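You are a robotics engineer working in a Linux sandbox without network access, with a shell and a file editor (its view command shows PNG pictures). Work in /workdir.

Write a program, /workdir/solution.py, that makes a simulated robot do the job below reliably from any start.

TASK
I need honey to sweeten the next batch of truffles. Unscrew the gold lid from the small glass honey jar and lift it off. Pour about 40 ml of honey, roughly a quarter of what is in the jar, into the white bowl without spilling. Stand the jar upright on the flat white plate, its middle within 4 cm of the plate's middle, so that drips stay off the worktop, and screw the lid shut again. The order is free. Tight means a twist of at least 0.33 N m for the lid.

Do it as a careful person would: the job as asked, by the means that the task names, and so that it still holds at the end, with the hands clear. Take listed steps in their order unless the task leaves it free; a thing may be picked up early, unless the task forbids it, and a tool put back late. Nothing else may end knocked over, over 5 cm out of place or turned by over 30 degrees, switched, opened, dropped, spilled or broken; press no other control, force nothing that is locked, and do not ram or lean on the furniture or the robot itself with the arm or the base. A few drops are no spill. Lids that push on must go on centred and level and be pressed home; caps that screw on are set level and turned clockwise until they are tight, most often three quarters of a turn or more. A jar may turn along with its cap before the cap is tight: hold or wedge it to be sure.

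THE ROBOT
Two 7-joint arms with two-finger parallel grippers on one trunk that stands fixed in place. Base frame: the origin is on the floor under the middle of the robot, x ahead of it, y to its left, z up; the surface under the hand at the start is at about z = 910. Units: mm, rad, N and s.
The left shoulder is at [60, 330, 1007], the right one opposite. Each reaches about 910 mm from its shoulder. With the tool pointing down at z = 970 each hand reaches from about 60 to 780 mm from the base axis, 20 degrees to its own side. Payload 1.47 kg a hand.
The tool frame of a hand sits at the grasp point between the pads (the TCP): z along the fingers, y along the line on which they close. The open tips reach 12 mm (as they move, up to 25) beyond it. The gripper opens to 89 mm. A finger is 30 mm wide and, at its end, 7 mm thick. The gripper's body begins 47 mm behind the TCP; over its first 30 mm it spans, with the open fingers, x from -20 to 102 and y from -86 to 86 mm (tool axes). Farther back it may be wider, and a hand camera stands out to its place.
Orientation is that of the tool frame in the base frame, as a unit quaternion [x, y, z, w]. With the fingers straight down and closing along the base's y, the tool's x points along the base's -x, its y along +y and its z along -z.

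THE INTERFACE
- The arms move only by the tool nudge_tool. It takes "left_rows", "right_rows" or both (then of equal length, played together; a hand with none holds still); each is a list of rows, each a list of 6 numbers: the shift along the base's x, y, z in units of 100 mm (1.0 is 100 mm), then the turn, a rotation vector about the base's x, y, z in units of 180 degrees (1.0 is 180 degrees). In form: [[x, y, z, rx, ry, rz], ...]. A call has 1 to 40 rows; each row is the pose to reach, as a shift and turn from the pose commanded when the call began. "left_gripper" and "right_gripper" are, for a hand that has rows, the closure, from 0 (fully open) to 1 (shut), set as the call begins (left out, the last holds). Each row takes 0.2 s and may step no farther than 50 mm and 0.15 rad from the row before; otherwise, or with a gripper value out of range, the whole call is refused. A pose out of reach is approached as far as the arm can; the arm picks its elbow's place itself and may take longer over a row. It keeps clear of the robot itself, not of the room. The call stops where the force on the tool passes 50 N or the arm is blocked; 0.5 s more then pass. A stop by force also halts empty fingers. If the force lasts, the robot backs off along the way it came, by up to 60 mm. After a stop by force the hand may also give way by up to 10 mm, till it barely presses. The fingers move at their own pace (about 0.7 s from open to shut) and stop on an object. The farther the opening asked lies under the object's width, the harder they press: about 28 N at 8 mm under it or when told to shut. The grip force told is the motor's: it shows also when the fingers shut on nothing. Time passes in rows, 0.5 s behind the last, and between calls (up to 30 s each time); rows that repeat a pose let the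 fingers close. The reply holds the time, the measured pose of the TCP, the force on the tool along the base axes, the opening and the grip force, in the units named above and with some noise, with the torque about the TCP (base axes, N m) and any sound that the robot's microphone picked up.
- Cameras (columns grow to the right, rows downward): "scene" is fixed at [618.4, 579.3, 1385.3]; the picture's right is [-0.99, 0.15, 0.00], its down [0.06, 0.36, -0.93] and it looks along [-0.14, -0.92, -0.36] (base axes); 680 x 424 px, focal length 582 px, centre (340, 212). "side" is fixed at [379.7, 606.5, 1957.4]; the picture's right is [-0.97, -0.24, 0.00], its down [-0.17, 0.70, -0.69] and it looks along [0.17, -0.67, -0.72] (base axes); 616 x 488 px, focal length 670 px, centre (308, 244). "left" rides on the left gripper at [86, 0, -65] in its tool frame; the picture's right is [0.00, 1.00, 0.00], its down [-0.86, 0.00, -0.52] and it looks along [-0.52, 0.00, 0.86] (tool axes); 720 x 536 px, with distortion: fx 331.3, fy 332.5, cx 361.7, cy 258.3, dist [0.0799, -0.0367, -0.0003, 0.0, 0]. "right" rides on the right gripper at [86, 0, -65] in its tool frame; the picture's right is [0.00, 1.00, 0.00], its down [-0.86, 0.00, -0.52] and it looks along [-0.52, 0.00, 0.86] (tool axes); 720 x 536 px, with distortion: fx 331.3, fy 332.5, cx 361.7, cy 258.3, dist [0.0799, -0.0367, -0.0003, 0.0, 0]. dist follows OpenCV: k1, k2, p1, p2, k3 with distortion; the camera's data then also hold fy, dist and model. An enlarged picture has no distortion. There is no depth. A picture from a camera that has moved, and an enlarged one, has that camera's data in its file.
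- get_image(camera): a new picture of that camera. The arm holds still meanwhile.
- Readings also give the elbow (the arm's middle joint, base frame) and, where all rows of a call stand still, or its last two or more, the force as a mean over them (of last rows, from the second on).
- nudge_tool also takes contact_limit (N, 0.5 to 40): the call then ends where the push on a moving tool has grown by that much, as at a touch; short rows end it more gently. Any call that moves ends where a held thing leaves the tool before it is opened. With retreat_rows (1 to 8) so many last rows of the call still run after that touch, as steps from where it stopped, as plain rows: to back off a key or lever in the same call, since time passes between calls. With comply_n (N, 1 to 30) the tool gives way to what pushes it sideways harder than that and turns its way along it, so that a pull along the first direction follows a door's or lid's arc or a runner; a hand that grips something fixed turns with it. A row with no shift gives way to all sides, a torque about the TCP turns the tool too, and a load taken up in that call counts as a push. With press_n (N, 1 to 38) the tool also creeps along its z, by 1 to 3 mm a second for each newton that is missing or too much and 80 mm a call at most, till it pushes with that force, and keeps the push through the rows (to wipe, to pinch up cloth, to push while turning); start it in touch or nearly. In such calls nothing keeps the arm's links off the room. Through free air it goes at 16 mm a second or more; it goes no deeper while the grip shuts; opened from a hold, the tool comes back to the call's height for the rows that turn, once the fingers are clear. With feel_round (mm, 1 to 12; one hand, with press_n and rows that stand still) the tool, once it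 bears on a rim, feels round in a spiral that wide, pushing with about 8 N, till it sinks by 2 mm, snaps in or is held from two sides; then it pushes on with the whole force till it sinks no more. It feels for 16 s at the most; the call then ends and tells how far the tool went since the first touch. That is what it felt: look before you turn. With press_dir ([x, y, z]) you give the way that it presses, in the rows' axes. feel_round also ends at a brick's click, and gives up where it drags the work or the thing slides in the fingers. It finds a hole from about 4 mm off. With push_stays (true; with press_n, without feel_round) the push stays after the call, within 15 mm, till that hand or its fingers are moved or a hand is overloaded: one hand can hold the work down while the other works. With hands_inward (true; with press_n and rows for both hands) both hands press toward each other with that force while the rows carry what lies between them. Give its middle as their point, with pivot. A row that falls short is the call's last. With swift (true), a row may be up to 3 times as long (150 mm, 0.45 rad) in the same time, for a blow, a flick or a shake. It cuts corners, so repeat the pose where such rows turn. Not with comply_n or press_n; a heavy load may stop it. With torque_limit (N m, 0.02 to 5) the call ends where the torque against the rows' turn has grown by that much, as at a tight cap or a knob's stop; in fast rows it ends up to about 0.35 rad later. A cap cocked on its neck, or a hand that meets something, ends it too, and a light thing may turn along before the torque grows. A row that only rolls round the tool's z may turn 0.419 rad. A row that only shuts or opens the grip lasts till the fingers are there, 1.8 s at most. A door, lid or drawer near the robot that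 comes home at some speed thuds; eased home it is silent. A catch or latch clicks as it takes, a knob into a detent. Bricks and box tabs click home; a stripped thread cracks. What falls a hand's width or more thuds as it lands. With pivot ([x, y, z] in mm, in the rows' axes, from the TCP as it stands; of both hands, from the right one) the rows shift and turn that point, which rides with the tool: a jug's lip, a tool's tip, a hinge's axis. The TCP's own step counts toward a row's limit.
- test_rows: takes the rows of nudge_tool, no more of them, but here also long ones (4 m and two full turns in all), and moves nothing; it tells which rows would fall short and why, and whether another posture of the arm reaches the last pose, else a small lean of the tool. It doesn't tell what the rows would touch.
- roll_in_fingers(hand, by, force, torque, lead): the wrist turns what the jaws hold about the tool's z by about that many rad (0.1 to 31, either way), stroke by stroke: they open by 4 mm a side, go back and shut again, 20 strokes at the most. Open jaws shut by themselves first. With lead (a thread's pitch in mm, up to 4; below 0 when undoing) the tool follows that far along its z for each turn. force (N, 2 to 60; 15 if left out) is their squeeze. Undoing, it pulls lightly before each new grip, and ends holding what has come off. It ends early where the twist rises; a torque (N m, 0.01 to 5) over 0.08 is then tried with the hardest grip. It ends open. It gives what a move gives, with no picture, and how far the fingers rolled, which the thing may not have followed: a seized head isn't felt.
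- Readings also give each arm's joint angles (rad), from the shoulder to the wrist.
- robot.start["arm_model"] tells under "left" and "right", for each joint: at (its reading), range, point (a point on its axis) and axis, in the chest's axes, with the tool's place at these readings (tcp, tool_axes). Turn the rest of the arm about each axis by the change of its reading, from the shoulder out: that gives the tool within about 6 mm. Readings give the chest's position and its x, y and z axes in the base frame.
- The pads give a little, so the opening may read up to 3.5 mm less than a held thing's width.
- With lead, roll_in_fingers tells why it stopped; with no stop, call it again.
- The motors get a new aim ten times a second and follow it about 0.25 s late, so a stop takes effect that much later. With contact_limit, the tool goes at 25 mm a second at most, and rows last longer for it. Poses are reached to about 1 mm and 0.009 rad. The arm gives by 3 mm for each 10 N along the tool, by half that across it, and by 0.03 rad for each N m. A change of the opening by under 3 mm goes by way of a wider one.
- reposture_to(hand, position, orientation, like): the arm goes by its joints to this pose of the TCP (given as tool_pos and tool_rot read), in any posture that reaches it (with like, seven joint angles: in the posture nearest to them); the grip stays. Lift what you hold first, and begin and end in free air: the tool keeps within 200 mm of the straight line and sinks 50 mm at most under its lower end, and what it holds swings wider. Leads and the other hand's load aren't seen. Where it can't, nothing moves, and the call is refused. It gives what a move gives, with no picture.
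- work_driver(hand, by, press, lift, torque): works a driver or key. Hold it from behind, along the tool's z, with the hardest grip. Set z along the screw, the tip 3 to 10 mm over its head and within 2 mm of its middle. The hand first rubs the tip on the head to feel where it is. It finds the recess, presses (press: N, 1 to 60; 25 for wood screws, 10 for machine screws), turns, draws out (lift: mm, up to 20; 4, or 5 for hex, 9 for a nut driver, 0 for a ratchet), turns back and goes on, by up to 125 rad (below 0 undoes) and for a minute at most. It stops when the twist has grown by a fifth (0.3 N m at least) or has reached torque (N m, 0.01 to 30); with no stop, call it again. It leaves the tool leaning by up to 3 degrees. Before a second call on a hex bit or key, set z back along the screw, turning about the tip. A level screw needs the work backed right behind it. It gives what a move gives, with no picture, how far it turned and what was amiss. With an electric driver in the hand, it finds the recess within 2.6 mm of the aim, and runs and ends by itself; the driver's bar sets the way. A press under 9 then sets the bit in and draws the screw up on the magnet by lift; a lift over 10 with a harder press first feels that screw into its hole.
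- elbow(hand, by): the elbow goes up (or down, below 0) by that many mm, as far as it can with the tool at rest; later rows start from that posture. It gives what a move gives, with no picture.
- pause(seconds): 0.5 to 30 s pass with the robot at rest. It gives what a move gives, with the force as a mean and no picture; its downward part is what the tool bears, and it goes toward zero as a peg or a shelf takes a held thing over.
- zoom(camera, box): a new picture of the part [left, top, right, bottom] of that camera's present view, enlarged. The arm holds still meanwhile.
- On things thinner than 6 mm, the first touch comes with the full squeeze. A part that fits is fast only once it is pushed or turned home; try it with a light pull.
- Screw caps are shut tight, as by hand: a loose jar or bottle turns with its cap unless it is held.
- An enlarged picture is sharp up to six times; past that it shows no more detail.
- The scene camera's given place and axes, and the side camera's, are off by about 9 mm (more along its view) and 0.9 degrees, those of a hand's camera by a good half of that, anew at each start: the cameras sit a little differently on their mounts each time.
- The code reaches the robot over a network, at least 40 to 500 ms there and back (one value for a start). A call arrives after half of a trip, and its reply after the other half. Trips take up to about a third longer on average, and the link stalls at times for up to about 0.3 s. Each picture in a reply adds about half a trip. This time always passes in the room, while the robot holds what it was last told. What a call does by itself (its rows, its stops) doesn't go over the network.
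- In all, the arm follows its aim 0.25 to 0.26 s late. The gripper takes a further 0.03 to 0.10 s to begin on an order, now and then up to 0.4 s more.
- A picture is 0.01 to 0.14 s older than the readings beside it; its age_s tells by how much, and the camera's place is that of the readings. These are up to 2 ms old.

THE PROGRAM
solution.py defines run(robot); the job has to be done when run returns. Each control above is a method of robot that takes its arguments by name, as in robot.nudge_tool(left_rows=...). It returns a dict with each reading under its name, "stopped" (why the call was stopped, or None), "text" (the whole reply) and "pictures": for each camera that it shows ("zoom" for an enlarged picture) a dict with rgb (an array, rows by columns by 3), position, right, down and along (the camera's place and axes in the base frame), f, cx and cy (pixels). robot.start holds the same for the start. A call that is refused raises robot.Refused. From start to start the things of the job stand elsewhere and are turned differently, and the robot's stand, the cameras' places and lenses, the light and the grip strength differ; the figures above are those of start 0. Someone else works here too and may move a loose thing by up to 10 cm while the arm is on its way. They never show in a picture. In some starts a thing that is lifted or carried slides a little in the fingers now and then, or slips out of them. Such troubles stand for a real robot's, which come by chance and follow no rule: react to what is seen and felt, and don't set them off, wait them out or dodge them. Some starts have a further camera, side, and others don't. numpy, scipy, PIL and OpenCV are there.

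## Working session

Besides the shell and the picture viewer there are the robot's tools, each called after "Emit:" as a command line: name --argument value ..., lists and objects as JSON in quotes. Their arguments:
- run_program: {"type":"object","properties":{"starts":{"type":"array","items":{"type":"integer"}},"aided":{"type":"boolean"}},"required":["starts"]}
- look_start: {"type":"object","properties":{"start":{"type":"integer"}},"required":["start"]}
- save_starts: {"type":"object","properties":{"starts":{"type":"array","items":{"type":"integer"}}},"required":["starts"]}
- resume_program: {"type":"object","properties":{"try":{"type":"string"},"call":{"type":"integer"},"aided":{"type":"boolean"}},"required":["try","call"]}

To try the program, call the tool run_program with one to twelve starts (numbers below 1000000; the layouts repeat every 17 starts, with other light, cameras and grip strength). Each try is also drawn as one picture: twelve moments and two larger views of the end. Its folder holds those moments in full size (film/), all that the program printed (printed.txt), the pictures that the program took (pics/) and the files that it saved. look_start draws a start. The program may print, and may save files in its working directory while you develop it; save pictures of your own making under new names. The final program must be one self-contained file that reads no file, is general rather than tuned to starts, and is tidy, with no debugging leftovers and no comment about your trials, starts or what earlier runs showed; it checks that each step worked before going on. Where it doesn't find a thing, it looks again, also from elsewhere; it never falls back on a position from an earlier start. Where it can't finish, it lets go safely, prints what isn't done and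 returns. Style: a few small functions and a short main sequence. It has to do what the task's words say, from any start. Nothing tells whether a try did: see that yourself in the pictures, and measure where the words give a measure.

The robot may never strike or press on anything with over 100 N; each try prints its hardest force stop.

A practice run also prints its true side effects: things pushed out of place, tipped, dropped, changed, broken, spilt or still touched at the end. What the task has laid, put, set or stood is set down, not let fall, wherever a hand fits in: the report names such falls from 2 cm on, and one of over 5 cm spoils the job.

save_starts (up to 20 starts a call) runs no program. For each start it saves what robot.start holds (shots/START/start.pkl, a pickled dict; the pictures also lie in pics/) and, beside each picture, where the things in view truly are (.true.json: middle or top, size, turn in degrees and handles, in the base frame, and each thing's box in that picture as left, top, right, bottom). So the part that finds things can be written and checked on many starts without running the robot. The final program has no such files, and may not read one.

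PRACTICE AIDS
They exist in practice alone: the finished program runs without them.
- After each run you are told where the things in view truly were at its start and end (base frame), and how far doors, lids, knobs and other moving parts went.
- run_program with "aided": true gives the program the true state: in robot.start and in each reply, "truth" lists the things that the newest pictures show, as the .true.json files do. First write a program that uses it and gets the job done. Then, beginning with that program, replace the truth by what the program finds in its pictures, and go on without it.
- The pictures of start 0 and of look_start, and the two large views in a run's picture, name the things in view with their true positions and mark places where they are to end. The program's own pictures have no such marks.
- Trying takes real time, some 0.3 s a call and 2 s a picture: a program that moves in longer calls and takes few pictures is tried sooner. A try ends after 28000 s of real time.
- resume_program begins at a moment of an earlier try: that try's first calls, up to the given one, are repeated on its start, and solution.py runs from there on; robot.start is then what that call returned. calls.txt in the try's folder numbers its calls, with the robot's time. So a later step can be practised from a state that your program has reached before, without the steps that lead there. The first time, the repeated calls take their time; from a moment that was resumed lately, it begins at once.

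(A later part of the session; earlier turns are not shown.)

Emit:
run_program --starts '[1,2,3,4,5,6,7,8,9,11,12,15]'

```text
start 1: the program crashed; ended at 9 s after 4 calls; force stops 0; side effects: none; picture: runs/013_start1/film.png
truly, at the start (base frame, mm): honey jar middle [466.0, -222.0, 958.0], turned 89.0 degrees; cereal bowl middle [694.0, -143.0, 944.0], turned -170.0 degrees; side plate top [576.0, -410.0, 916.0], turned -165.0 degrees; lid middle [466.0, -222.0, 1002.0], turned 89.0 degrees; food processor dial middle [148.0, -529.0, 981.0], turned to 0.0 degrees (shut 0.0, open 60.0)
truly, at the end (base frame, mm): honey jar middle [466.0, -222.0, 958.0], turned 89.0 degrees; cereal bowl middle [694.0, -143.0, 944.0], turned -170.0 degrees; side plate top [576.0, -410.0, 916.0], turned -165.0 degrees; lid middle [466.0, -222.0, 1002.0], turned 89.0 degrees; small burner cap middle [615.0, 294.0, 938.0], turned -90.0 degrees; spark button middle [485.0, 299.0, 920.0], slid to -0.0 (shut 0.0, open 3.0); side plate middle [576.0, -410.0, 920.0], turned -165.0 degrees; front right hob knob middle [487.0, 363.0, 927.0], turned to 0.0 degrees (shut 0.0, open 160.0); pan support middle [715.0, 302.0, 934.0], turned -90.0 degrees; back right hob knob middle [487.0, 419.0, 927.0], turned to 0.0 degrees (shut 0.0, open 160.0); food processor dial middle [148.0, -529.0, 981.0], turned to 0.0 degrees (shut 0.0, open 60.0); large burner cap middle [815.0, 294.0, 938.0], turned -90.0 degrees; orange middle [780.0, 419.0, 1007.0], turned 30.0 degrees; back left hob knob middle [487.0, 475.0, 927.0], turned to 0.0 degrees (shut 0.0, open 160.0); orange middle [738.0, 477.0, 1004.0], turned -44.0 degrees
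truly, parts that move: food processor dial turns from 0 (shut) to 60 (open) degrees: 0 at the start, 0 to 0 on the way, 0 at the end; spark button slides from 0 (shut) to 3 (open) mm: -0 at the start, -0 to -0 on the way, -0 at the end; front right hob knob turns from 0 (shut) to 160 (open) degrees: 0 at the start, 0 to 0 on the way, 0 at the end; back right hob knob turns from 0 (shut) to 160 (open) degrees: 0 at the start, 0 to 0 on the way, 0 at the end; back left hob knob turns from 0 (shut) to 160 (open) degrees: 0 at the start, 0 to 0 on the way, 0 at the end
[1] t4.5 reposture_to {'hand': 'left'}
      L p[520.0, 150.0, 1174.1] F[0.7, 0.1, 0.1] T[0.0, 0.01, 0.03] w88.5 g0.0 q[ 0.3 -0.2 -0.4  2.3  1.6  1.4  1.1]
      R p[285.9, -267.6, 1255.6] F[-0.1, 0.4, -0.6] T[0.03, -0.01, 0.0] w88.8 g0.1 q[ 1.2 -0.7 -0.4  1.7 -0.3  2.1 -2.4]
[2] t7.7 reposture_to {'hand': 'right'}
      L p[519.9, 149.8, 1174.2] F[0.1, 0.6, -0.7] T[0.02, 0.0, -0.01] w88.5 g0.2 q[ 0.3 -0.2 -0.4  2.3  1.6  1.4  1.1]
      R p[412.9, -273.4, 1141.6] F[0.0, -0.5, 0.9] T[0.04, -0.03, -0.02] w88.8 g0.0 q[-0.2 -0.9  0.2  2.5  0.4  1.  -0.3]
[3] t8.6 nudge_tool {'right_rows': 1}
      L p[520.0, 149.8, 1174.1] F[0.8, -0.1, -0.5] T[0.02, 0.01, -0.01] w88.5 g0.0 q[ 0.3 -0.2 -0.4  2.3  1.6  1.4  1.1]
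      R p[413.5, -274.4, 1142.8] F[0.3, 0.3, 1.1] T[-0.01, 0.0, -0.03] w88.8 g0.0 q[-0.2 -0.9  0.2  2.5  0.4  1.  -0.3]
Traceback (most recent call last):
  File "solution.py", line 256, in run
    top = find(rig, LID, None, survey_frame)
  File "solution.py", line 181, in find
    top = locate(rig.look(), thing)
                 ~~~~~~~~^^
  File "solution.py", line 166, in look
    picture = self.do("get_image", camera=hand)["pictures"][hand]
              ~~~~~~~^^^^^^^^^^^^^^^^^^^^^^^^^^
  File "solution.py", line 240, in _logged
    s = f"[{_n[0]}] t{o['t']} {control} {a}"
                      ~^^^^^
KeyError: 't'

start 2: the program crashed; ended at 9 s after 4 calls; force stops 0; side effects: none; picture: runs/013_start2/film.png
truly, at the start (base frame, mm): honey jar middle [402.0, -87.0, 958.0], turned -39.0 degrees; cereal bowl middle [399.0, 53.0, 944.0], turned 91.0 degrees; side plate top [723.0, -168.0, 916.0], turned -70.0 degrees; lid middle [402.0, -87.0, 1002.0], turned -39.0 degrees; spark button middle [435.0, 299.0, 920.0], slid to -0.0 (shut 0.0, open 3.0); small burner cap middle [565.0, 294.0, 938.0], turned -90.0 degrees; front right hob knob middle [437.0, 363.0, 927.0], turned to 0.0 degrees (shut 0.0, open 160.0); back right hob knob middle [437.0, 419.0, 927.0], turned to 0.0 degrees (shut 0.0, open 160.0); pan support middle [665.0, 302.0, 934.0], turned -90.0 degrees
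truly, at the end (base frame, mm): honey jar middle [402.0, -87.0, 958.0], turned -39.0 degrees; cereal bowl middle [399.0, 53.0, 944.0], turned 91.0 degrees; side plate top [723.0, -168.0, 916.0], turned -70.0 degrees; lid middle [402.0, -87.0, 1002.0], turned -39.0 degrees; small burner cap middle [565.0, 294.0, 938.0], turned -90.0 degrees; spark button middle [435.0, 299.0, 920.0], slid to -0.0 (shut 0.0, open 3.0); pan support middle [665.0, 302.0, 934.0], turned -90.0 degrees; front right hob knob middle [437.0, 363.0, 927.0], turned to 0.0 degrees (shut 0.0, open 160.0); large burner cap middle [765.0, 294.0, 938.0], turned -90.0 degrees; back right hob knob middle [437.0, 419.0, 927.0], turned to 0.0 degrees (shut 0.0, open 160.0); orange middle [730.0, 418.0, 1007.0], turned 30.0 degrees; side plate middle [723.0, -168.0, 920.0], turned -70.0 degrees; orange middle [688.0, 477.0, 1004.0], turned -44.0 degrees; back left hob knob middle [437.0, 475.0, 927.0], turned to 0.0 degrees (shut 0.0, open 160.0); green apple middle [741.0, 496.0, 1050.0], turned -65.0 degrees; butternut squash middle [837.0, 449.0, 1067.0], turned -26.0 degrees
truly, parts that move: spark button slides from 0 (shut) to 3 (open) mm: -0 at the start, -0 to -0 on the way, -0 at the end; front right hob knob turns from 0 (shut) to 160 (open) degrees: 0 at the start, 0 to 0 on the way, 0 at the end; back right hob knob turns from 0 (shut) to 160 (open) degrees: 0 at the start, 0 to 0 on the way, 0 at the end; back left hob knob turns from 0 (shut) to 160 (open) degrees: 0 at the start, 0 to 0 on the way, 0 at the end
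[1] t4.8 reposture_to {'hand': 'left'}
      L p[520.1, 150.6, 1174.1] F[-0.1, -0.2, 1.0] T[0.01, -0.03, 0.02] w88.9 g0.1 q[ 0.3 -0.2 -0.4  2.3  1.6  1.4  1.1]
      R p[340.5, -193.8, 1209.5] F[0.6, -0.5, 0.4] T[0.02, -0.01, 0.0] w88.7 g0.1 q[ 1.2 -0.5 -0.4  1.7 -0.2  1.9 -2.4]
      head pan, tilt: [-0.066, 0.97]
[2] t7.9 reposture_to {'hand': 'right'}
      L p[520.1, 150.2, 1174.2] F[-0.4, 0.2, -0.6] T[0.02, 0.0, 0.01] w88.9 g0.1 q[ 0.3 -0.2 -0.4  2.3  1.6  1.4  1.1]
      R p[412.8, -273.5, 1141.8] F[-0.4, 0.2, -0.9] T[0.0, -0.03, -0.04] w88.7 g0.0 q[-0.2 -0.9  0.2  2.5  0.4  1.  -0.3]
      head pan, tilt: [-0.066, 0.97]
[3] t8.8 nudge_tool {'right_rows': 1}
      L p[520.0, 150.2, 1174.3] F[-0.2, 0.1, 0.1] T[0.01, 0.03, 0.0] w88.9 g0.1 q[ 0.3 -0.2 -0.4  2.3  1.6  1.4  1.1]
      R p[412.5, -274.1, 1142.8] F[0.5, -0.2, 0.9] T[0.0, -0.01, 0.01] w88.7 g0.0 q[-0.2 -0.9  0.2  2.5  0.4  1.  -0.3]
      head pan, tilt: [-0.066, 0.97]
Traceback (most recent call last):
  File "solution.py", line 256, in run
    top = find(rig, LID, None, survey_frame)
  File "solution.py", line 181, in find
    top = locate(rig.look(), thing)
                 ~~~~~~~~^^
  File "solution.py", line 166, in look
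    picture = self.do("get_image", camera=hand)["pictures"][hand]
              ~~~~~~~^^^^^^^^^^^^^^^^^^^^^^^^^^
  File "solution.py", line 240, in _logged
    s = f"[{_n[0]}] t{o['t']} {control} {a}"
                      ~^^^^^
KeyError: 't'

start 3: the program crashed; ended at 9 s after 4 calls; force stops 0; side effects: none; picture: runs/013_start3/film.png
truly, at the start (base frame, mm): honey jar middle [544.0, -209.0, 958.0], turned 44.0 degrees; cereal bowl middle [738.0, 45.0, 944.0], turned -6.0 degrees; side plate top [564.0, -429.0, 916.0], turned 6.0 degrees; lid middle [544.0, -209.0, 1002.0], turned 44.0 degrees; food processor dial middle [148.0, -529.0, 981.0], turned to 0.0 degrees (shut 0.0, open 60.0); spark button middle [485.0, 299.0, 920.0], slid to -0.0 (shut 0.0, open 3.0); small burner cap middle [615.0, 294.0, 938.0], turned -90.0 degrees; front right hob knob middle [487.0, 363.0, 927.0], turned to 0.0 degrees (shut 0.0, open 160.0)
truly, at the end (base frame, mm): honey jar middle [544.0, -209.0, 958.0], turned 44.0 degrees; cereal bowl middle [738.0, 45.0, 944.0], turned -6.0 degrees; side plate top [564.0, -429.0, 916.0], turned 6.0 degrees; lid middle [544.0, -209.0, 1002.0], turned 44.0 degrees; small burner cap middle [615.0, 294.0, 938.0], turned -90.0 degrees; spark button middle [485.0, 299.0, 920.0], slid to -0.0 (shut 0.0, open 3.0); side plate middle [564.0, -429.0, 920.0], turned 6.0 degrees; front right hob knob middle [487.0, 363.0, 927.0], turned to 0.0 degrees (shut 0.0, open 160.0); pan support middle [715.0, 302.0, 934.0], turned -90.0 degrees; back right hob knob middle [487.0, 419.0, 927.0], turned to 0.0 degrees (shut 0.0, open 160.0); food processor dial middle [148.0, -529.0, 981.0], turned to 0.0 degrees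 (shut 0.0, open 60.0); orange middle [780.0, 418.0, 1007.0], turned 30.0 degrees; back left hob knob middle [487.0, 475.0, 927.0], turned to 0.0 degrees (shut 0.0, open 160.0); orange middle [738.0, 477.0, 1004.0], turned -44.0 degrees
truly, parts that move: food processor dial turns from 0 (shut) to 60 (open) degrees: 0 at the start, 0 to 0 on the way, 0 at the end; spark button slides from 0 (shut) to 3 (open) mm: -0 at the start, -0 to -0 on the way, -0 at the end; front right hob knob turns from 0 (shut) to 160 (open) degrees: 0 at the start, 0 to 0 on the way, 0 at the end; back right hob knob turns from 0 (shut) to 160 (open) degrees: 0 at the start, 0 to 0 on the way, 0 at the end; back left hob knob turns from 0 (shut) to 160 (open) degrees: 0 at the start, 0 to 0 on the way, 0 at the end
[1] t4.7 reposture_to {'hand': 'left'}
      L p[519.7, 150.7, 1174.2] F[-0.5, -0.3, -0.5] T[0.0, 0.03, -0.02] w88.7 g0.1 q[ 0.3 -0.2 -0.4  2.3  1.6  1.4  1.1]
      R p[277.1, -276.6, 1261.3] F[0.6, 0.1, -1.1] T[0.0, -0.01, -0.01] w88.7 g0.0 q[ 1.1 -0.7 -0.4  1.7 -0.3  2.1 -2.4]
[2] t8.0 reposture_to {'hand': 'right'}
      L p[519.8, 150.2, 1174.1] F[0.7, 0.3, -1.4] T[0.04, 0.01, -0.01] w88.7 g0.1 q[ 0.3 -0.2 -0.4  2.3  1.6  1.4  1.1]
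      R p[412.4, -273.5, 1142.4] F[0.0, 0.8, -0.1] T[-0.02, 0.0, -0.02] w88.7 g0.1 q[-0.2 -0.9  0.2  2.5  0.4  1.  -0.3]
[3] t8.9 nudge_tool {'right_rows': 1}
      L p[520.0, 150.0, 1173.8] F[0.4, -0.8, 0.1] T[-0.03, -0.02, -0.02] w88.7 g0.2 q[ 0.3 -0.2 -0.4  2.3  1.6  1.4  1.1]
      R p[412.8, -273.5, 1142.2] F[0.0, 0.3, 0.4] T[0.0, -0.02, 0.01] w88.7 g0.0 q[-0.2 -0.9  0.2  2.5  0.4  1.  -0.3]
Traceback (most recent call last):
  File "solution.py", line 256, in run
    top = find(rig, LID, None, survey_frame)
  File "solution.py", line 181, in find
    top = locate(rig.look(), thing)
                 ~~~~~~~~^^
  File "solution.py", line 166, in look
    picture = self.do("get_image", camera=hand)["pictures"][hand]
              ~~~~~~~^^^^^^^^^^^^^^^^^^^^^^^^^^
  File "solution.py", line 240, in _logged
    s = f"[{_n[0]}] t{o['t']} {control} {a}"
                      ~^^^^^
KeyError: 't'

start 4: the program crashed; ended at 9 s after 4 calls; force stops 0; side effects: none; picture: runs/013_start4/film.png
truly, at the start (base frame, mm): honey jar middle [660.0, -301.0, 958.0], turned -33.0 degrees; cereal bowl middle [516.0, -8.0, 944.0], turned 164.0 degrees; side plate top [440.0, -487.0, 916.0], turned -90.0 degrees; side plate middle [440.0, -487.0, 920.0], turned -90.0 degrees; lid middle [660.0, -301.0, 1002.0], turned -33.0 degrees; food processor dial middle [48.0, -529.0, 981.0], turned to 0.0 degrees (shut 0.0, open 60.0); spark button middle [385.0, 299.0, 920.0], slid to -0.0 (shut 0.0, open 3.0)
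truly, at the end (base frame, mm): honey jar middle [660.0, -301.0, 958.0], turned -33.0 degrees; cereal bowl middle [516.0, -8.0, 944.0], turned 164.0 degrees; side plate top [440.0, -487.0, 916.0], turned -90.0 degrees; small burner cap middle [515.0, 294.0, 938.0], turned -90.0 degrees; lid middle [660.0, -301.0, 1002.0], turned -33.0 degrees; pan support middle [615.0, 302.0, 934.0], turned -90.0 degrees; side plate middle [440.0, -487.0, 920.0], turned -90.0 degrees; spark button middle [385.0, 299.0, 920.0], slid to -0.0 (shut 0.0, open 3.0); front right hob knob middle [387.0, 363.0, 927.0], turned to 0.0 degrees (shut 0.0, open 160.0); orange middle [680.0, 418.0, 1007.0], turned 30.0 degrees; orange middle [638.0, 477.0, 1004.0], turned -44.0 degrees; back right hob knob middle [387.0, 419.0, 927.0], turned to 0.0 degrees (shut 0.0, open 160.0); butternut squash middle [787.0, 449.0, 1067.0], turned -26.0 degrees; green apple middle [691.0, 496.0, 1050.0], turned -65.0 degrees; orange middle [747.0, 443.0, 996.0], turned 51.0 degrees; back left hob knob middle [387.0, 475.0, 927.0], turned to 0.0 degrees (shut 0.0, open 160.0)
truly, parts that move: food processor dial turns from 0 (shut) to 60 (open) degrees: 0 at the start, 0 to 0 on the way, 0 at the end; spark button slides from 0 (shut) to 3 (open) mm: -0 at the start, -0 to -0 on the way, -0 at the end; front right hob knob turns from 0 (shut) to 160 (open) degrees: 0 at the start, 0 to 0 on the way, 0 at the end; back right hob knob turns from 0 (shut) to 160 (open) degrees: 0 at the start, 0 to 0 on the way, 0 at the end; back left hob knob turns from 0 (shut) to 160 (open) degrees: 0 at the start, 0 to 0 on the way, 0 at the end
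[1] t4.5 reposture_to {'hand': 'left'}
      L p[520.0, 150.5, 1173.8] F[-0.1, -1.5, -0.8] T[0.03, 0.01, 0.01] w88.7 g0.0 q[ 0.3 -0.2 -0.4  2.3  1.6  1.4  1.1]
      R p[318.0, -336.2, 1261.0] F[-0.5, 0.3, 0.8] T[0.02, -0.02, 0.0] w88.9 g0.1 q[ 1.6 -0.8 -0.6  1.6 -0.5  2.3 -2.3]
[2] t7.6 reposture_to {'hand': 'right'}
      L p[519.8, 150.1, 1174.1] F[-0.2, 0.1, -0.6] T[-0.01, -0.02, -0.01] w88.7 g0.1 q[ 0.3 -0.2 -0.4  2.3  1.6  1.4  1.1]
      R p[412.7, -274.0, 1142.1] F[-0.3, 0.0, 0.4] T[-0.03, -0.01, 0.01] w88.9 g0.1 q[-0.2 -0.9  0.2  2.5  0.4  1.  -0.3]
[3] t8.5 nudge_tool {'right_rows': 1}
      L p[519.9, 150.1, 1174.0] F[0.3, -0.4, 1.0] T[-0.03, -0.01, 0.0] w88.7 g0.1 q[ 0.3 -0.2 -0.4  2.3  1.6  1.4  1.1]
      R p[412.6, -272.9, 1142.0] F[0.1, 0.6, -0.4] T[0.0, -0.02, -0.01] w88.9 g0.0 q[-0.2 -0.9  0.3  2.5  0.4  1.  -0.3]
Traceback (most recent call last):
  File "solution.py", line 256, in run
    top = find(rig, LID, None, survey_frame)
  File "solution.py", line 181, in find
    top = locate(rig.look(), thing)
                 ~~~~~~~~^^
  File "solution.py", line 166, in look
    picture = self.do("get_image", camera=hand)["pictures"][hand]
              ~~~~~~~^^^^^^^^^^^^^^^^^^^^^^^^^^
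  File "solution.py", line 240, in _logged
    s = f"[{_n[0]}] t{o['t']} {control} {a}"
                      ~^^^^^
KeyError: 't'

start 5: the program crashed; ended at 9 s after 4 calls; force stops 0; side effects: none; picture: runs/013_start5/film.png
truly, at the start (base frame, mm): honey jar middle [458.0, -223.0, 958.0], turned 81.0 degrees; cereal bowl middle [617.0, -114.0, 944.0], turned 112.0 degrees; side plate top [540.0, -480.0, 916.0], turned -90.0 degrees; lid middle [458.0, -223.0, 1002.0], turned 81.0 degrees; food processor dial middle [148.0, -529.0, 981.0], turned to 0.0 degrees (shut 0.0, open 60.0); drive spindle middle [148.0, -694.0, 1077.0], turned to -0.0 degrees (shut 0.0, open 360.0); side plate middle [540.0, -480.0, 920.0], turned -90.0 degrees; food processor base middle [148.0, -666.0, 982.0], turned 180.0 degrees
truly, at the end (base frame, mm): honey jar middle [458.0, -223.0, 958.0], turned 81.0 degrees; cereal bowl middle [617.0, -114.0, 944.0], turned 112.0 degrees; side plate top [540.0, -480.0, 916.0], turned -90.0 degrees; lid middle [458.0, -223.0, 1002.0], turned 81.0 degrees; small burner cap middle [615.0, 294.0, 938.0], turned -90.0 degrees; spark button middle [485.0, 299.0, 920.0], slid to -0.0 (shut 0.0, open 3.0); front right hob knob middle [487.0, 363.0, 927.0], turned to 0.0 degrees (shut 0.0, open 160.0); side plate middle [540.0, -480.0, 920.0], turned -90.0 degrees; pan support middle [715.0, 302.0, 934.0], turned -90.0 degrees; back right hob knob middle [487.0, 419.0, 927.0], turned to 0.0 degrees (shut 0.0, open 160.0); food processor dial middle [148.0, -529.0, 981.0], turned to 0.0 degrees (shut 0.0, open 60.0); orange middle [780.0, 418.0, 1007.0], turned 30.0 degrees; orange middle [738.0, 477.0, 1004.0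], turned -44.0 degrees
truly, parts that move: food processor dial turns from 0 (shut) to 60 (open) degrees: 0 at the start, 0 to 0 on the way, 0 at the end; drive spindle turns from 0 (shut) to 360 (open) degrees: -0 at the start, -0 to -0 on the way, -0 at the end; spark button slides from 0 (shut) to 3 (open) mm: -0 at the start, -0 to -0 on the way, -0 at the end; front right hob knob turns from 0 (shut) to 160 (open) degrees: 0 at the start, 0 to 0 on the way, 0 at the end; back right hob knob turns from 0 (shut) to 160 (open) degrees: 0 at the start, 0 to 0 on the way, 0 at the end
[1] t4.4 reposture_to {'hand': 'left'}
      L p[520.0, 150.0, 1174.1] F[-0.9, 0.5, -0.2] T[0.02, 0.02, 0.0] w88.6 g0.1 q[ 0.3 -0.2 -0.4  2.3  1.6  1.4  1.1]
      R p[326.6, -396.6, 1229.5] F[0.9, 0.5, 0.7] T[-0.01, -0.03, 0.01] w88.8 g0.1 q[-1.  -0.6  0.4  1.7  0.2  2.   2.6]
[2] t8.3 reposture_to {'hand': 'right'}
      L p[520.0, 150.0, 1174.1] F[0.8, 0.4, -0.7] T[-0.01, 0.02, 0.03] w88.6 g0.0 q[ 0.3 -0.2 -0.4  2.3  1.6  1.4  1.1]
      R p[412.6, -273.5, 1141.9] F[0.4, 0.6, 0.8] T[0.03, -0.02, 0.01] w88.8 g0.0 q[-0.2 -0.9  0.2  2.5  0.4  1.  -0.3]
[3] t9.1 nudge_tool {'right_rows': 1}
      L p[520.0, 150.1, 1174.1] F[-0.1, -0.7, 0.4] T[0.02, 0.0, -0.04] w88.6 g0.0 q[ 0.3 -0.2 -0.4  2.3  1.6  1.4  1.1]
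      R p[412.6, -273.5, 1142.0] F[-0.3, -0.1, 0.5] T[0.01, 0.03, 0.0] w88.8 g0.0 q[-0.2 -0.9  0.2  2.5  0.4  1.  -0.3]
Traceback (most recent call last):
  File "solution.py", line 256, in run
    top = find(rig, LID, None, survey_frame)
  File "solution.py", line 181, in find
    top = locate(rig.look(), thing)
                 ~~~~~~~~^^
  File "solution.py", line 166, in look
    picture = self.do("get_image", camera=hand)["pictures"][hand]
              ~~~~~~~^^^^^^^^^^^^^^^^^^^^^^^^^^
  File "solution.py", line 240, in _logged
    s = f"[{_n[0]}] t{o['t']} {control} {a}"
                      ~^^^^^
KeyError: 't'

start 6: the program crashed; ended at 10 s after 4 calls; force stops 0; side effects: none; picture: runs/013_start6/film.png
truly, at the start (base frame, mm): honey jar middle [532.0, -170.0, 958.0], turned 70.0 degrees; cereal bowl middle [552.0, 23.0, 944.0], turned 134.0 degrees; side plate top [612.0, -373.0, 916.0], turned 135.0 degrees; lid middle [532.0, -170.0, 1002.0], turned 70.0 degrees; food processor dial middle [148.0, -529.0, 981.0], turned to 0.0 degrees (shut 0.0, open 60.0)
truly, at the end (base frame, mm): honey jar middle [532.0, -170.0, 958.0], turned 70.0 degrees; cereal bowl middle [552.0, 23.0, 944.0], turned 134.0 degrees; side plate top [612.0, -373.0, 916.0], turned 135.0 degrees; lid middle [532.0, -170.0, 1002.0], turned 70.0 degrees; small burner cap middle [615.0, 294.0, 938.0], turned -90.0 degrees; spark button middle [485.0, 299.0, 920.0], slid to -0.0 (shut 0.0, open 3.0); side plate middle [612.0, -373.0, 920.0], turned 135.0 degrees; front right hob knob middle [487.0, 363.0, 927.0], turned to 0.0 degrees (shut 0.0, open 160.0); pan support middle [715.0, 302.0, 934.0], turned -90.0 degrees; back right hob knob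 middle [487.0, 419.0, 927.0], turned to 0.0 degrees (shut 0.0, open 160.0); food processor dial middle [148.0, -529.0, 981.0], turned to 0.0 degrees (shut 0.0, open 60.0); large burner cap middle [815.0, 294.0, 938.0], turned -90.0 degrees; orange middle [780.0, 418.0, 1007.0], turned 30.0 degrees; back left hob knob middle [487.0, 475.0, 927.0], turned to 0.0 degrees (shut 0.0, open 160.0); orange middle [738.0, 477.0, 1004.0], turned -44.0 degrees
truly, parts that move: food processor dial turns from 0 (shut) to 60 (open) degrees: 0 at the start, 0 to 0 on the way, 0 at the end; spark button slides from 0 (shut) to 3 (open) mm: -0 at the start, -0 to -0 on the way, -0 at the end; front right hob knob turns from 0 (shut) to 160 (open) degrees: 0 at the start, 0 to 0 on the way, 0 at the end; back right hob knob turns from 0 (shut) to 160 (open) degrees: 0 at the start, 0 to 0 on the way, 0 at the end; back left hob knob turns from 0 (shut) to 160 (open) degrees: 0 at the start, 0 to 0 on the way, 0 at the end
[1] t4.6 reposture_to {'hand': 'left'}
      L p[520.2, 150.1, 1173.9] F[0.3, -0.5, 0.1] T[0.01, 0.0, -0.01] w88.7 g0.0 q[ 0.3 -0.2 -0.4  2.3  1.6  1.4  1.1]
      R p[278.8, -275.2, 1222.3] F[0.1, 0.7, 0.1] T[0.0, -0.03, -0.05] w89.0 g0.0 q[ 1.1 -0.8 -0.4  1.8 -0.3  2.  -2.4]
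[2] t8.0 reposture_to {'hand': 'right'}
      L p[520.1, 150.0, 1174.2] F[0.0, -0.4, 0.6] T[0.02, 0.01, 0.01] w88.7 g0.1 q[ 0.3 -0.2 -0.4  2.3  1.6  1.4  1.1]
      R p[412.6, -274.0, 1141.8] F[0.3, 0.3, 0.2] T[-0.02, -0.01, 0.03] w89.0 g0.0 q[-0.2 -0.9  0.2  2.5  0.4  1.  -0.3]
[3] t9.0 nudge_tool {'right_rows': 1}
      L p[520.1, 150.0, 1174.2] F[0.4, 0.5, 0.0] T[-0.01, 0.04, -0.02] w88.7 g0.1 q[ 0.3 -0.2 -0.4  2.3  1.6  1.4  1.1]
      R p[412.9, -272.9, 1143.1] F[-0.2, 0.3, 0.0] T[-0.03, -0.01, -0.02] w89.0 g0.1 q[-0.2 -0.9  0.2  2.5  0.4  1.  -0.3]
Traceback (most recent call last):
  File "solution.py", line 256, in run
    top = find(rig, LID, None, survey_frame)
  File "solution.py", line 181, in find
    top = locate(rig.look(), thing)
                 ~~~~~~~~^^
  File "solution.py", line 166, in look
    picture = self.do("get_image", camera=hand)["pictures"][hand]
              ~~~~~~~^^^^^^^^^^^^^^^^^^^^^^^^^^
  File "solution.py", line 240, in _logged
    s = f"[{_n[0]}] t{o['t']} {control} {a}"
                      ~^^^^^
KeyError: 't'

start 7: the program crashed; ended at 10 s after 4 calls; force stops 0; side effects: none; picture: runs/013_start7/film.png
truly, at the start (base frame, mm): honey jar middle [335.0, -434.0, 958.0], turned -105.0 degrees; cereal bowl middle [626.0, -335.0, 944.0], turned -116.0 degrees; side plate top [440.0, -592.0, 916.0], turned -90.0 degrees; lid middle [335.0, -434.0, 1002.0], turned -105.0 degrees; spark button middle [385.0, 199.0, 920.0], slid to -0.0 (shut 0.0, open 3.0); side plate middle [440.0, -592.0, 920.0], turned -90.0 degrees; small burner cap middle [515.0, 194.0, 938.0], turned -90.0 degrees; front right hob knob middle [387.0, 263.0, 927.0], turned to 0.0 degrees (shut 0.0, open 160.0); food processor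 dial middle [48.0, -629.0, 981.0], turned to 0.0 degrees (shut 0.0, open 60.0); back right hob knob middle [387.0, 319.0, 927.0], turned to 0.0 degrees (shut 0.0, open 160.0)
truly, at the end (base frame, mm): honey jar middle [335.0, -434.0, 958.0], turned -105.0 degrees; cereal bowl middle [626.0, -335.0, 944.0], turned -116.0 degrees; side plate top [440.0, -592.0, 916.0], turned -90.0 degrees; lid middle [335.0, -434.0, 1002.0], turned -105.0 degrees; small burner cap middle [515.0, 194.0, 938.0], turned -90.0 degrees; pan support middle [615.0, 202.0, 934.0], turned -90.0 degrees; orange middle [680.0, 318.0, 1007.0], turned 30.0 degrees; spark button middle [385.0, 199.0, 920.0], slid to -0.0 (shut 0.0, open 3.0); front right hob knob middle [387.0, 263.0, 927.0], turned to 0.0 degrees (shut 0.0, open 160.0); orange middle [638.0, 377.0, 1004.0], turned -44.0 degrees; large burner cap middle [715.0, 194.0, 938.0], turned -90.0 degrees; green apple middle [691.0, 396.0, 1050.0], turned -65.0 degrees; back right hob knob middle [387.0, 319.0, 927.0], turned to 0.0 degrees (shut 0.0, open 160.0); butternut squash middle [787.0, 349.0, 1067.0], turned -26.0 degrees; orange middle [747.0, 343.0, 996.0], turned 51.0 degrees; green apple middle [707.0, 395.0, 991.0], turned -94.0 degrees
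truly, parts that move: spark button slides from 0 (shut) to 3 (open) mm: -0 at the start, -0 to -0 on the way, -0 at the end; front right hob knob turns from 0 (shut) to 160 (open) degrees: 0 at the start, 0 to 0 on the way, 0 at the end; food processor dial turns from 0 (shut) to 60 (open) degrees: 0 at the start, 0 to 0 on the way, 0 at the end; back right hob knob turns from 0 (shut) to 160 (open) degrees: 0 at the start, 0 to 0 on the way, 0 at the end
[1] t4.6 reposture_to {'hand': 'left'}
      L p[520.4, 150.2, 1173.7] F[0.5, -0.9, 0.0] T[0.0, 0.0, 0.04] w88.4 g0.1 q[ 0.3 -0.2 -0.4  2.3  1.6  1.4  1.1]
      R p[328.0, -422.3, 1236.7] F[-0.3, 0.9, -0.4] T[-0.01, -0.02, 0.02] w88.6 g0.0 q[-1.1 -0.5  0.4  1.7  0.2  2.   2.5]
[2] t8.7 reposture_to {'hand': 'right'}
      L p[520.2, 149.8, 1173.9] F[0.4, -0.5, -0.1] T[-0.01, -0.01, 0.02] w88.4 g0.1 q[ 0.3 -0.2 -0.4  2.3  1.6  1.4  1.1]
      R p[412.6, -274.1, 1141.8] F[0.3, 0.0, -0.4] T[-0.01, -0.01, -0.03] w88.6 g0.1 q[-0.2 -0.9  0.2  2.5  0.4  1.  -0.3]
[3] t9.7 nudge_tool {'right_rows': 1}
      L p[520.2, 149.9, 1173.9] F[0.5, 0.0, 0.0] T[0.01, 0.04, 0.02] w88.4 g0.1 q[ 0.3 -0.2 -0.4  2.3  1.6  1.4  1.1]
      R p[412.5, -272.6, 1143.0] F[0.1, -0.2, -0.8] T[0.02, 0.0, 0.0] w88.6 g0.0 q[-0.2 -0.9  0.2  2.5  0.4  1.  -0.3]
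Traceback (most recent call last):
  File "solution.py", line 256, in run
    top = find(rig, LID, None, survey_frame)
  File "solution.py", line 181, in find
    top = locate(rig.look(), thing)
                 ~~~~~~~~^^
  File "solution.py", line 166, in look
    picture = self.do("get_image", camera=hand)["pictures"][hand]
              ~~~~~~~^^^^^^^^^^^^^^^^^^^^^^^^^^
  File "solution.py", line 240, in _logged
    s = f"[{_n[0]}] t{o['t']} {control} {a}"
                      ~^^^^^
KeyError: 't'

start 8: the program crashed; ended at 9 s after 4 calls; force stops 0; side effects: none; picture: runs/013_start8/film.png
truly, at the start (base frame, mm): honey jar middle [678.0, -222.0, 958.0], turned 48.0 degrees; cereal bowl middle [669.0, -22.0, 944.0], turned 89.0 degrees; side plate top [444.0, -423.0, 916.0], turned -81.0 degrees; side plate middle [444.0, -423.0, 920.0], turned -81.0 degrees; spark button middle [435.0, 299.0, 920.0], slid to -0.0 (shut 0.0, open 3.0); food processor dial middle [98.0, -529.0, 981.0], turned to 0.0 degrees (shut 0.0, open 60.0); small burner cap middle [565.0, 294.0, 938.0], turned -90.0 degrees
truly, at the end (base frame, mm): honey jar middle [678.0, -222.0, 958.0], turned 48.0 degrees; cereal bowl middle [669.0, -22.0, 944.0], turned 89.0 degrees; side plate top [444.0, -423.0, 916.0], turned -81.0 degrees; side plate middle [444.0, -423.0, 920.0], turned -81.0 degrees; small burner cap middle [565.0, 294.0, 938.0], turned -90.0 degrees; lid middle [678.0, -222.0, 1002.0], turned 48.0 degrees; spark button middle [435.0, 299.0, 920.0], slid to -0.0 (shut 0.0, open 3.0); pan support middle [665.0, 302.0, 934.0], turned -90.0 degrees; front right hob knob middle [437.0, 363.0, 927.0], turned to 0.0 degrees (shut 0.0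, open 160.0); large burner cap middle [765.0, 294.0, 938.0], turned -90.0 degrees; back right hob knob middle [437.0, 419.0, 927.0], turned to 0.0 degrees (shut 0.0, open 160.0); orange middle [730.0, 419.0, 1007.0], turned 30.0 degrees; orange middle [688.0, 477.0, 1004.0], turned -44.0 degrees; back left hob knob middle [437.0, 475.0, 927.0], turned to 0.0 degrees (shut 0.0, open 160.0); green apple middle [741.0, 496.0, 1050.0], turned -65.0 degrees; butternut squash middle [837.0, 449.0, 1067.0], turned -26.0 degrees
truly, parts that move: spark button slides from 0 (shut) to 3 (open) mm: -0 at the start, -0 to -0 on the way, -0 at the end; food processor dial turns from 0 (shut) to 60 (open) degrees: 0 at the start, 0 to 0 on the way, 0 at the end; front right hob knob turns from 0 (shut) to 160 (open) degrees: 0 at the start, 0 to 0 on the way, 0 at the end; back right hob knob turns from 0 (shut) to 160 (open) degrees: 0 at the start, 0 to 0 on the way, 0 at the end; back left hob knob turns from 0 (shut) to 160 (open) degrees: 0 at the start, 0 to 0 on the way, 0 at the end
[1] t4.7 reposture_to {'hand': 'left'}
      L p[520.4, 150.3, 1174.3] F[0.1, 0.1, 0.0] T[0.02, -0.03, 0.0] w89.0 g0.1 q[ 0.3 -0.2 -0.4  2.3  1.6  1.4  1.1]
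      R p[280.7, -272.7, 1278.2] F[0.2, 0.0, -0.2] T[0.02, 0.02, 0.0] w88.6 g0.0 q[ 1.3 -0.7 -0.4  1.6 -0.3  2.2 -2.3]
[2] t7.9 reposture_to {'hand': 'right'}
      L p[520.1, 149.9, 1174.3] F[0.0, 0.1, 0.6] T[0.02, 0.04, 0.01] w89.0 g0.1 q[ 0.3 -0.2 -0.4  2.3  1.6  1.4  1.1]
      R p[412.9, -273.0, 1141.9] F[-0.4, -0.3, 0.3] T[0.0, -0.02, 0.02] w88.6 g0.0 q[-0.2 -0.9  0.2  2.5  0.4  1.  -0.3]
[3] t8.8 nudge_tool {'right_rows': 1}
      L p[520.2, 149.8, 1174.3] F[0.0, 0.1, 0.7] T[-0.02, 0.0, 0.0] w89.0 g0.1 q[ 0.3 -0.2 -0.4  2.3  1.6  1.4  1.1]
      R p[412.4, -274.3, 1143.0] F[0.2, -0.1, 0.0] T[0.02, 0.02, -0.01] w88.6 g0.0 q[-0.2 -0.9  0.2  2.5  0.4  1.  -0.3]
Traceback (most recent call last):
  File "solution.py", line 256, in run
    top = find(rig, LID, None, survey_frame)
  File "solution.py", line 181, in find
    top = locate(rig.look(), thing)
                 ~~~~~~~~^^
  File "solution.py", line 166, in look
    picture = self.do("get_image", camera=hand)["pictures"][hand]
              ~~~~~~~^^^^^^^^^^^^^^^^^^^^^^^^^^
  File "solution.py", line 240, in _logged
    s = f"[{_n[0]}] t{o['t']} {control} {a}"
                      ~^^^^^
KeyError: 't'

start 9: the program crashed; ended at 10 s after 4 calls; force stops 0; side effects: none; picture: runs/013_start9/film.png
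truly, at the start (base frame, mm): honey jar middle [703.0, -160.0, 958.0], turned -143.0 degrees; cereal bowl middle [524.0, -163.0, 944.0], turned 175.0 degrees; side plate top [495.0, -429.0, 916.0], turned 30.0 degrees; lid middle [703.0, -160.0, 1002.0], turned -143.0 degrees; food processor dial middle [148.0, -529.0, 981.0], turned to 0.0 degrees (shut 0.0, open 60.0); side plate middle [495.0, -429.0, 920.0], turned 30.0 degrees; spark button middle [485.0, 299.0, 920.0], slid to -0.0 (shut 0.0, open 3.0); small burner cap middle [615.0, 294.0, 938.0], turned -90.0 degrees
truly, at the end (base frame, mm): honey jar middle [703.0, -160.0, 958.0], turned -143.0 degrees; cereal bowl middle [524.0, -163.0, 944.0], turned 175.0 degrees; side plate top [495.0, -429.0, 916.0], turned 30.0 degrees; side plate middle [495.0, -429.0, 920.0], turned 30.0 degrees; small burner cap middle [615.0, 294.0, 938.0], turned -90.0 degrees; spark button middle [485.0, 299.0, 920.0], slid to -0.0 (shut 0.0, open 3.0); front right hob knob middle [487.0, 363.0, 927.0], turned to 0.0 degrees (shut 0.0, open 160.0); lid middle [703.0, -160.0, 1002.0], turned -143.0 degrees; pan support middle [715.0, 302.0, 934.0], turned -90.0 degrees; back right hob knob middle [487.0, 419.0, 927.0], turned to 0.0 degrees (shut 0.0, open 160.0); large burner cap middle [815.0, 294.0, 938.0], turned -90.0 degrees; orange middle [780.0, 418.0, 1007.0], turned 30.0 degrees; back left hob knob middle [487.0, 475.0, 927.0], turned to 0.0 degrees (shut 0.0, open 160.0); orange middle [738.0, 477.0, 1004.0], turned -44.0 degrees
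truly, parts that move: food processor dial turns from 0 (shut) to 60 (open) degrees: 0 at the start, 0 to 0 on the way, 0 at the end; spark button slides from 0 (shut) to 3 (open) mm: -0 at the start, -0 to -0 on the way, -0 at the end; front right hob knob turns from 0 (shut) to 160 (open) degrees: 0 at the start, 0 to 0 on the way, 0 at the end; back right hob knob turns from 0 (shut) to 160 (open) degrees: 0 at the start, 0 to 0 on the way, 0 at the end; back left hob knob turns from 0 (shut) to 160 (open) degrees: 0 at the start, 0 to 0 on the way, 0 at the end
[1] t4.8 reposture_to {'hand': 'left'}
      L p[520.2, 150.9, 1174.2] F[-0.5, -0.8, -0.1] T[0.02, 0.0, 0.02] w88.9 g0.0 q[ 0.3 -0.2 -0.4  2.3  1.6  1.4  1.1]
      R p[328.4, -326.3, 1279.8] F[-0.9, 0.0, -0.4] T[-0.02, 0.01, -0.04] w88.8 g0.1 q[ 1.6 -0.8 -0.6  1.4 -0.5  2.3 -2.4]
[2] t8.1 reposture_to {'hand': 'right'}
      L p[520.0, 150.4, 1174.3] F[0.4, -0.5, 0.1] T[0.01, -0.02, 0.01] w88.9 g0.0 q[ 0.3 -0.2 -0.4  2.3  1.6  1.4  1.1]
      R p[412.7, -273.2, 1141.8] F[0.6, 0.3, 0.9] T[-0.01, 0.01, 0.0] w88.8 g0.1 q[-0.2 -0.9  0.2  2.5  0.4  1.  -0.3]
[3] t9.2 nudge_tool {'right_rows': 1}
      L p[520.0, 150.4, 1174.2] F[0.7, -1.0, 0.5] T[0.01, -0.02, 0.02] w88.9 g0.0 q[ 0.3 -0.2 -0.4  2.3  1.6  1.4  1.1]
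      R p[413.1, -274.2, 1142.7] F[0.9, 0.5, -0.8] T[-0.01, -0.04, -0.02] w88.8 g0.1 q[-0.2 -0.9  0.2  2.5  0.4  1.  -0.3]
Traceback (most recent call last):
  File "solution.py", line 256, in run
    top = find(rig, LID, None, survey_frame)
  File "solution.py", line 181, in find
    top = locate(rig.look(), thing)
                 ~~~~~~~~^^
  File "solution.py", line 166, in look
    picture = self.do("get_image", camera=hand)["pictures"][hand]
              ~~~~~~~^^^^^^^^^^^^^^^^^^^^^^^^^^
  File "solution.py", line 240, in _logged
    s = f"[{_n[0]}] t{o['t']} {control} {a}"
                      ~^^^^^
KeyError: 't'

start 11: the program crashed; ended at 9 s after 4 calls; force stops 0; side effects: none; picture: runs/013_start11/film.png
truly, at the start (base frame, mm): honey jar middle [730.0, -232.0, 958.0], turned 160.0 degrees; cereal bowl middle [594.0, -33.0, 944.0], turned 16.0 degrees; side plate top [540.0, -483.0, 916.0], turned -90.0 degrees
truly, at the end (base frame, mm): honey jar middle [730.0, -232.0, 958.0], turned 160.0 degrees; cereal bowl middle [594.0, -33.0, 944.0], turned 16.0 degrees; side plate top [540.0, -483.0, 916.0], turned -90.0 degrees; small burner cap middle [615.0, 294.0, 938.0], turned -90.0 degrees; spark button middle [485.0, 299.0, 920.0], slid to -0.0 (shut 0.0, open 3.0); front right hob knob middle [487.0, 363.0, 927.0], turned to 0.0 degrees (shut 0.0, open 160.0); side plate middle [540.0, -483.0, 920.0], turned -90.0 degrees; pan support middle [715.0, 302.0, 934.0], turned -90.0 degrees; lid middle [730.0, -232.0, 1002.0], turned 160.0 degrees; back right hob knob middle [487.0, 419.0, 927.0], turned to 0.0 degrees (shut 0.0, open 160.0); food processor dial middle [148.0, -529.0, 981.0], turned to 0.0 degrees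 (shut 0.0, open 60.0); orange middle [780.0, 418.0, 1007.0], turned 30.0 degrees; back left hob knob middle [487.0, 475.0, 927.0], turned to 0.0 degrees (shut 0.0, open 160.0); orange middle [738.0, 477.0, 1004.0], turned -44.0 degrees
truly, parts that move: spark button slides from 0 (shut) to 3 (open) mm: -0 at the start, -0 to -0 on the way, -0 at the end; front right hob knob turns from 0 (shut) to 160 (open) degrees: 0 at the start, 0 to 0 on the way, 0 at the end; back right hob knob turns from 0 (shut) to 160 (open) degrees: 0 at the start, 0 to 0 on the way, 0 at the end; back left hob knob turns from 0 (shut) to 160 (open) degrees: 0 at the start, 0 to 0 on the way, 0 at the end; food processor dial turns from 0 (shut) to 60 (open) degrees: 0 at the start, 0 to 0 on the way, 0 at the end
[1] t4.5 reposture_to {'hand': 'left'}
      L p[520.0, 150.2, 1174.5] F[-0.7, 1.0, 0.4] T[0.02, 0.01, 0.01] w88.8 g0.0 q[ 0.3 -0.2 -0.4  2.3  1.6  1.4  1.1]
      R p[248.2, -202.2, 1305.9] F[0.2, -0.2, -0.1] T[0.02, 0.0, 0.02] w88.7 g0.2 q[ 1.  -0.5 -0.2  1.4 -0.1  2.2 -2.4]
[2] t7.7 reposture_to {'hand': 'right'}
      L p[520.1, 149.9, 1174.4] F[0.7, 0.8, 0.9] T[-0.02, -0.02, -0.01] w88.8 g0.0 q[ 0.3 -0.2 -0.4  2.3  1.6  1.4  1.1]
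      R p[412.1, -273.5, 1142.4] F[0.8, 0.7, -1.2] T[0.01, 0.04, 0.02] w88.7 g0.1 q[-0.2 -0.9  0.2  2.5  0.4  1.  -0.3]
[3] t8.5 nudge_tool {'right_rows': 1}
      L p[520.2, 149.9, 1174.3] F[0.6, 0.0, -0.7] T[-0.02, -0.02, 0.0] w88.8 g0.1 q[ 0.3 -0.2 -0.4  2.3  1.6  1.4  1.1]
      R p[413.7, -273.7, 1142.1] F[0.3, -0.4, -0.2] T[0.0, 0.03, 0.02] w88.7 g0.1 q[-0.2 -0.9  0.2  2.5  0.4  1.  -0.3]
Traceback (most recent call last):
  File "solution.py", line 256, in run
    top = find(rig, LID, None, survey_frame)
  File "solution.py", line 181, in find
    top = locate(rig.look(), thing)
                 ~~~~~~~~^^
  File "solution.py", line 166, in look
    picture = self.do("get_image", camera=hand)["pictures"][hand]
              ~~~~~~~^^^^^^^^^^^^^^^^^^^^^^^^^^
  File "solution.py", line 240, in _logged
    s = f"[{_n[0]}] t{o['t']} {control} {a}"
                      ~^^^^^
KeyError: 't'

start 12: the program crashed; ended at 9 s after 4 calls; force stops 0; side effects: none; picture: runs/013_start12/film.png
truly, at the start (base frame, mm): honey jar middle [447.0, -173.0, 958.0], turned 10.0 degrees; cereal bowl middle [754.0, -77.0, 944.0], turned -14.0 degrees; side plate top [469.0, -379.0, 916.0], turned -81.0 degrees; lid middle [447.0, -173.0, 1002.0], turned 10.0 degrees; side plate middle [469.0, -379.0, 920.0], turned -81.0 degrees; food processor dial middle [98.0, -529.0, 981.0], turned to 0.0 degrees (shut 0.0, open 60.0)
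truly, at the end (base frame, mm): honey jar middle [447.0, -173.0, 958.0], turned 10.0 degrees; cereal bowl middle [754.0, -77.0, 944.0], turned -14.0 degrees; side plate top [469.0, -379.0, 916.0], turned -81.0 degrees; lid middle [447.0, -173.0, 1002.0], turned 10.0 degrees; side plate middle [469.0, -379.0, 920.0], turned -81.0 degrees; small burner cap middle [565.0, 294.0, 938.0], turned -90.0 degrees; spark button middle [435.0, 299.0, 920.0], slid to -0.0 (shut 0.0, open 3.0); pan support middle [665.0, 302.0, 934.0], turned -90.0 degrees; front right hob knob middle [437.0, 363.0, 927.0], turned to 0.0 degrees (shut 0.0, open 160.0); large burner cap middle [765.0, 294.0, 938.0], turned -90.0 degrees; back right hob knob middle [437.0, 419.0, 927.0], turned to 0.0 degrees (shut 0.0, open 160.0); orange middle [730.0, 418.0, 1007.0], turned 30.0 degrees; orange middle [688.0, 477.0, 1004.0], turned -44.0 degrees; back left hob knob middle [437.0, 475.0, 927.0], turned to 0.0 degrees (shut 0.0, open 160.0); green apple middle [741.0, 496.0, 1050.0], turned -65.0 degrees; butternut squash middle [837.0, 449.0, 1067.0], turned -26.0 degrees
truly, parts that move: food processor dial turns from 0 (shut) to 60 (open) degrees: 0 at the start, 0 to 0 on the way, 0 at the end; spark button slides from 0 (shut) to 3 (open) mm: -0 at the start, -0 to -0 on the way, -0 at the end; front right hob knob turns from 0 (shut) to 160 (open) degrees: 0 at the start, 0 to 0 on the way, 0 at the end; back right hob knob turns from 0 (shut) to 160 (open) degrees: 0 at the start, 0 to 0 on the way, 0 at the end; back left hob knob turns from 0 (shut) to 160 (open) degrees: 0 at the start, 0 to 0 on the way, 0 at the end
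[1] t4.5 reposture_to {'hand': 'left'}
      L p[520.2, 150.2, 1173.8] F[-0.3, -0.5, 0.3] T[0.01, 0.01, 0.01] w88.9 g0.0 q[ 0.3 -0.2 -0.4  2.3  1.6  1.4  1.1]
      R p[268.7, -284.8, 1240.0] F[-0.1, 0.3, 1.0] T[-0.02, -0.03, -0.02] w88.8 g0.1 q[ 1.1 -0.8 -0.4  1.8 -0.3  2.1 -2.4]
[2] t7.6 reposture_to {'hand': 'right'}
      L p[520.0, 149.7, 1173.9] F[0.4, 0.9, 0.1] T[-0.02, 0.03, -0.01] w88.9 g0.0 q[ 0.3 -0.2 -0.4  2.3  1.6  1.4  1.1]
      R p[412.9, -273.7, 1142.0] F[0.4, -0.3, -0.1] T[-0.03, 0.01, 0.0] w88.8 g0.0 q[-0.2 -0.9  0.2  2.5  0.4  1.  -0.3]
[3] t8.4 nudge_tool {'right_rows': 1}
      L p[520.0, 149.6, 1174.0] F[0.4, -0.7, -0.2] T[0.01, -0.03, 0.01] w88.9 g0.1 q[ 0.3 -0.2 -0.4  2.3  1.6  1.4  1.1]
      R p[412.8, -273.5, 1142.0] F[-0.5, 0.4, -0.5] T[-0.01, 0.0, -0.04] w88.8 g0.1 q[-0.2 -0.9  0.2  2.5  0.4  1.  -0.3]
Traceback (most recent call last):
  File "solution.py", line 256, in run
    top = find(rig, LID, None, survey_frame)
  File "solution.py", line 181, in find
    top = locate(rig.look(), thing)
                 ~~~~~~~~^^
  File "solution.py", line 166, in look
    picture = self.do("get_image", camera=hand)["pictures"][hand]
              ~~~~~~~^^^^^^^^^^^^^^^^^^^^^^^^^^
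  File "solution.py", line 240, in _logged
    s = f"[{_n[0]}] t{o['t']} {control} {a}"
                      ~^^^^^
KeyError: 't'

start 15: the program crashed; ended at 8 s after 4 calls; force stops 0; side effects: none; picture: runs/013_start15/film.png
truly, at the start (base frame, mm): honey jar middle [725.0, -85.0, 958.0], turned 54.0 degrees; cereal bowl middle [477.0, -50.0, 944.0], turned 132.0 degrees; side plate top [583.0, -388.0, 916.0], turned 11.0 degrees; spark button middle [485.0, 299.0, 920.0], slid to -0.0 (shut 0.0, open 3.0)
truly, at the end (base frame, mm): honey jar middle [725.0, -85.0, 958.0], turned 54.0 degrees; cereal bowl middle [477.0, -50.0, 944.0], turned 132.0 degrees; side plate top [583.0, -388.0, 916.0], turned 11.0 degrees; small burner cap middle [615.0, 294.0, 938.0], turned -90.0 degrees; spark button middle [485.0, 299.0, 920.0], slid to -0.0 (shut 0.0, open 3.0); side plate middle [583.0, -388.0, 920.0], turned 11.0 degrees; front right hob knob middle [487.0, 363.0, 927.0], turned to 0.0 degrees (shut 0.0, open 160.0); pan support middle [715.0, 302.0, 934.0], turned -90.0 degrees; lid middle [725.0, -85.0, 1002.0], turned 54.0 degrees; back right hob knob middle [487.0, 419.0, 927.0], turned to 0.0 degrees (shut 0.0, open 160.0); food processor dial middle [148.0, -529.0, 981.0], turned to 0.0 degrees (shut 0.0, open 60.0); large burner cap middle [815.0, 294.0, 938.0], turned -90.0 degrees; orange middle [780.0, 418.0, 1007.0], turned 30.0 degrees; back left hob knob middle [487.0, 475.0, 927.0], turned to 0.0 degrees (shut 0.0, open 160.0); orange middle [738.0, 477.0, 1004.0], turned -44.0 degrees
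truly, parts that move: spark button slides from 0 (shut) to 3 (open) mm: -0 at the start, -0 to -0 on the way, -0 at the end; front right hob knob turns from 0 (shut) to 160 (open) degrees: 0 at the start, 0 to 0 on the way, 0 at the end; back right hob knob turns from 0 (shut) to 160 (open) degrees: 0 at the start, 0 to 0 on the way, 0 at the end; back left hob knob turns from 0 (shut) to 160 (open) degrees: 0 at the start, 0 to 0 on the way, 0 at the end; food processor dial turns from 0 (shut) to 60 (open) degrees: 0 at the start, 0 to 0 on the way, 0 at the end
[1] t4.6 reposture_to {'hand': 'left'}
      L p[520.5, 150.4, 1174.2] F[-0.7, 0.0, -0.4] T[-0.04, -0.02, 0.0] w88.9 g0.1 q[ 0.2 -0.2 -0.3  2.3  1.6  1.4  1.1]
      R p[328.1, -213.3, 1277.6] F[-0.2, 0.4, 0.5] T[-0.02, -0.01, 0.02] w88.6 g0.0 q[ 1.4 -0.5 -0.6  1.4 -0.3  2.1 -2.4]
[2] t7.6 reposture_to {'hand': 'right'}
      L p[520.3, 150.1, 1174.3] F[0.7, 0.1, -1.2] T[-0.01, 0.0, 0.01] w88.9 g0.0 q[ 0.2 -0.2 -0.3  2.3  1.6  1.4  1.1]
      R p[412.5, -273.4, 1142.1] F[0.0, -0.2, -0.7] T[-0.03, 0.0, -0.02] w88.6 g0.0 q[-0.2 -0.9  0.2  2.5  0.4  1.  -0.3]
[3] t8.4 nudge_tool {'right_rows': 1}
      L p[520.5, 150.0, 1174.2] F[-0.5, -0.2, 0.5] T[0.02, 0.01, 0.0] w88.9 g0.0 q[ 0.2 -0.2 -0.3  2.3  1.6  1.4  1.1]
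      R p[412.2, -274.4, 1141.9] F[-0.3, -0.4, -0.4] T[-0.01, 0.03, -0.01] w88.6 g0.1 q[-0.2 -0.9  0.2  2.5  0.4  1.  -0.3]
Traceback (most recent call last):
  File "solution.py", line 256, in run
    top = find(rig, LID, None, survey_frame)
  File "solution.py", line 181, in find
    top = locate(rig.look(), thing)
                 ~~~~~~~~^^
  File "solution.py", line 166, in look
    picture = self.do("get_image", camera=hand)["pictures"][hand]
              ~~~~~~~^^^^^^^^^^^^^^^^^^^^^^^^^^
  File "solution.py", line 240, in _logged
    s = f"[{_n[0]}] t{o['t']} {control} {a}"
                      ~^^^^^
KeyError: 't'
```

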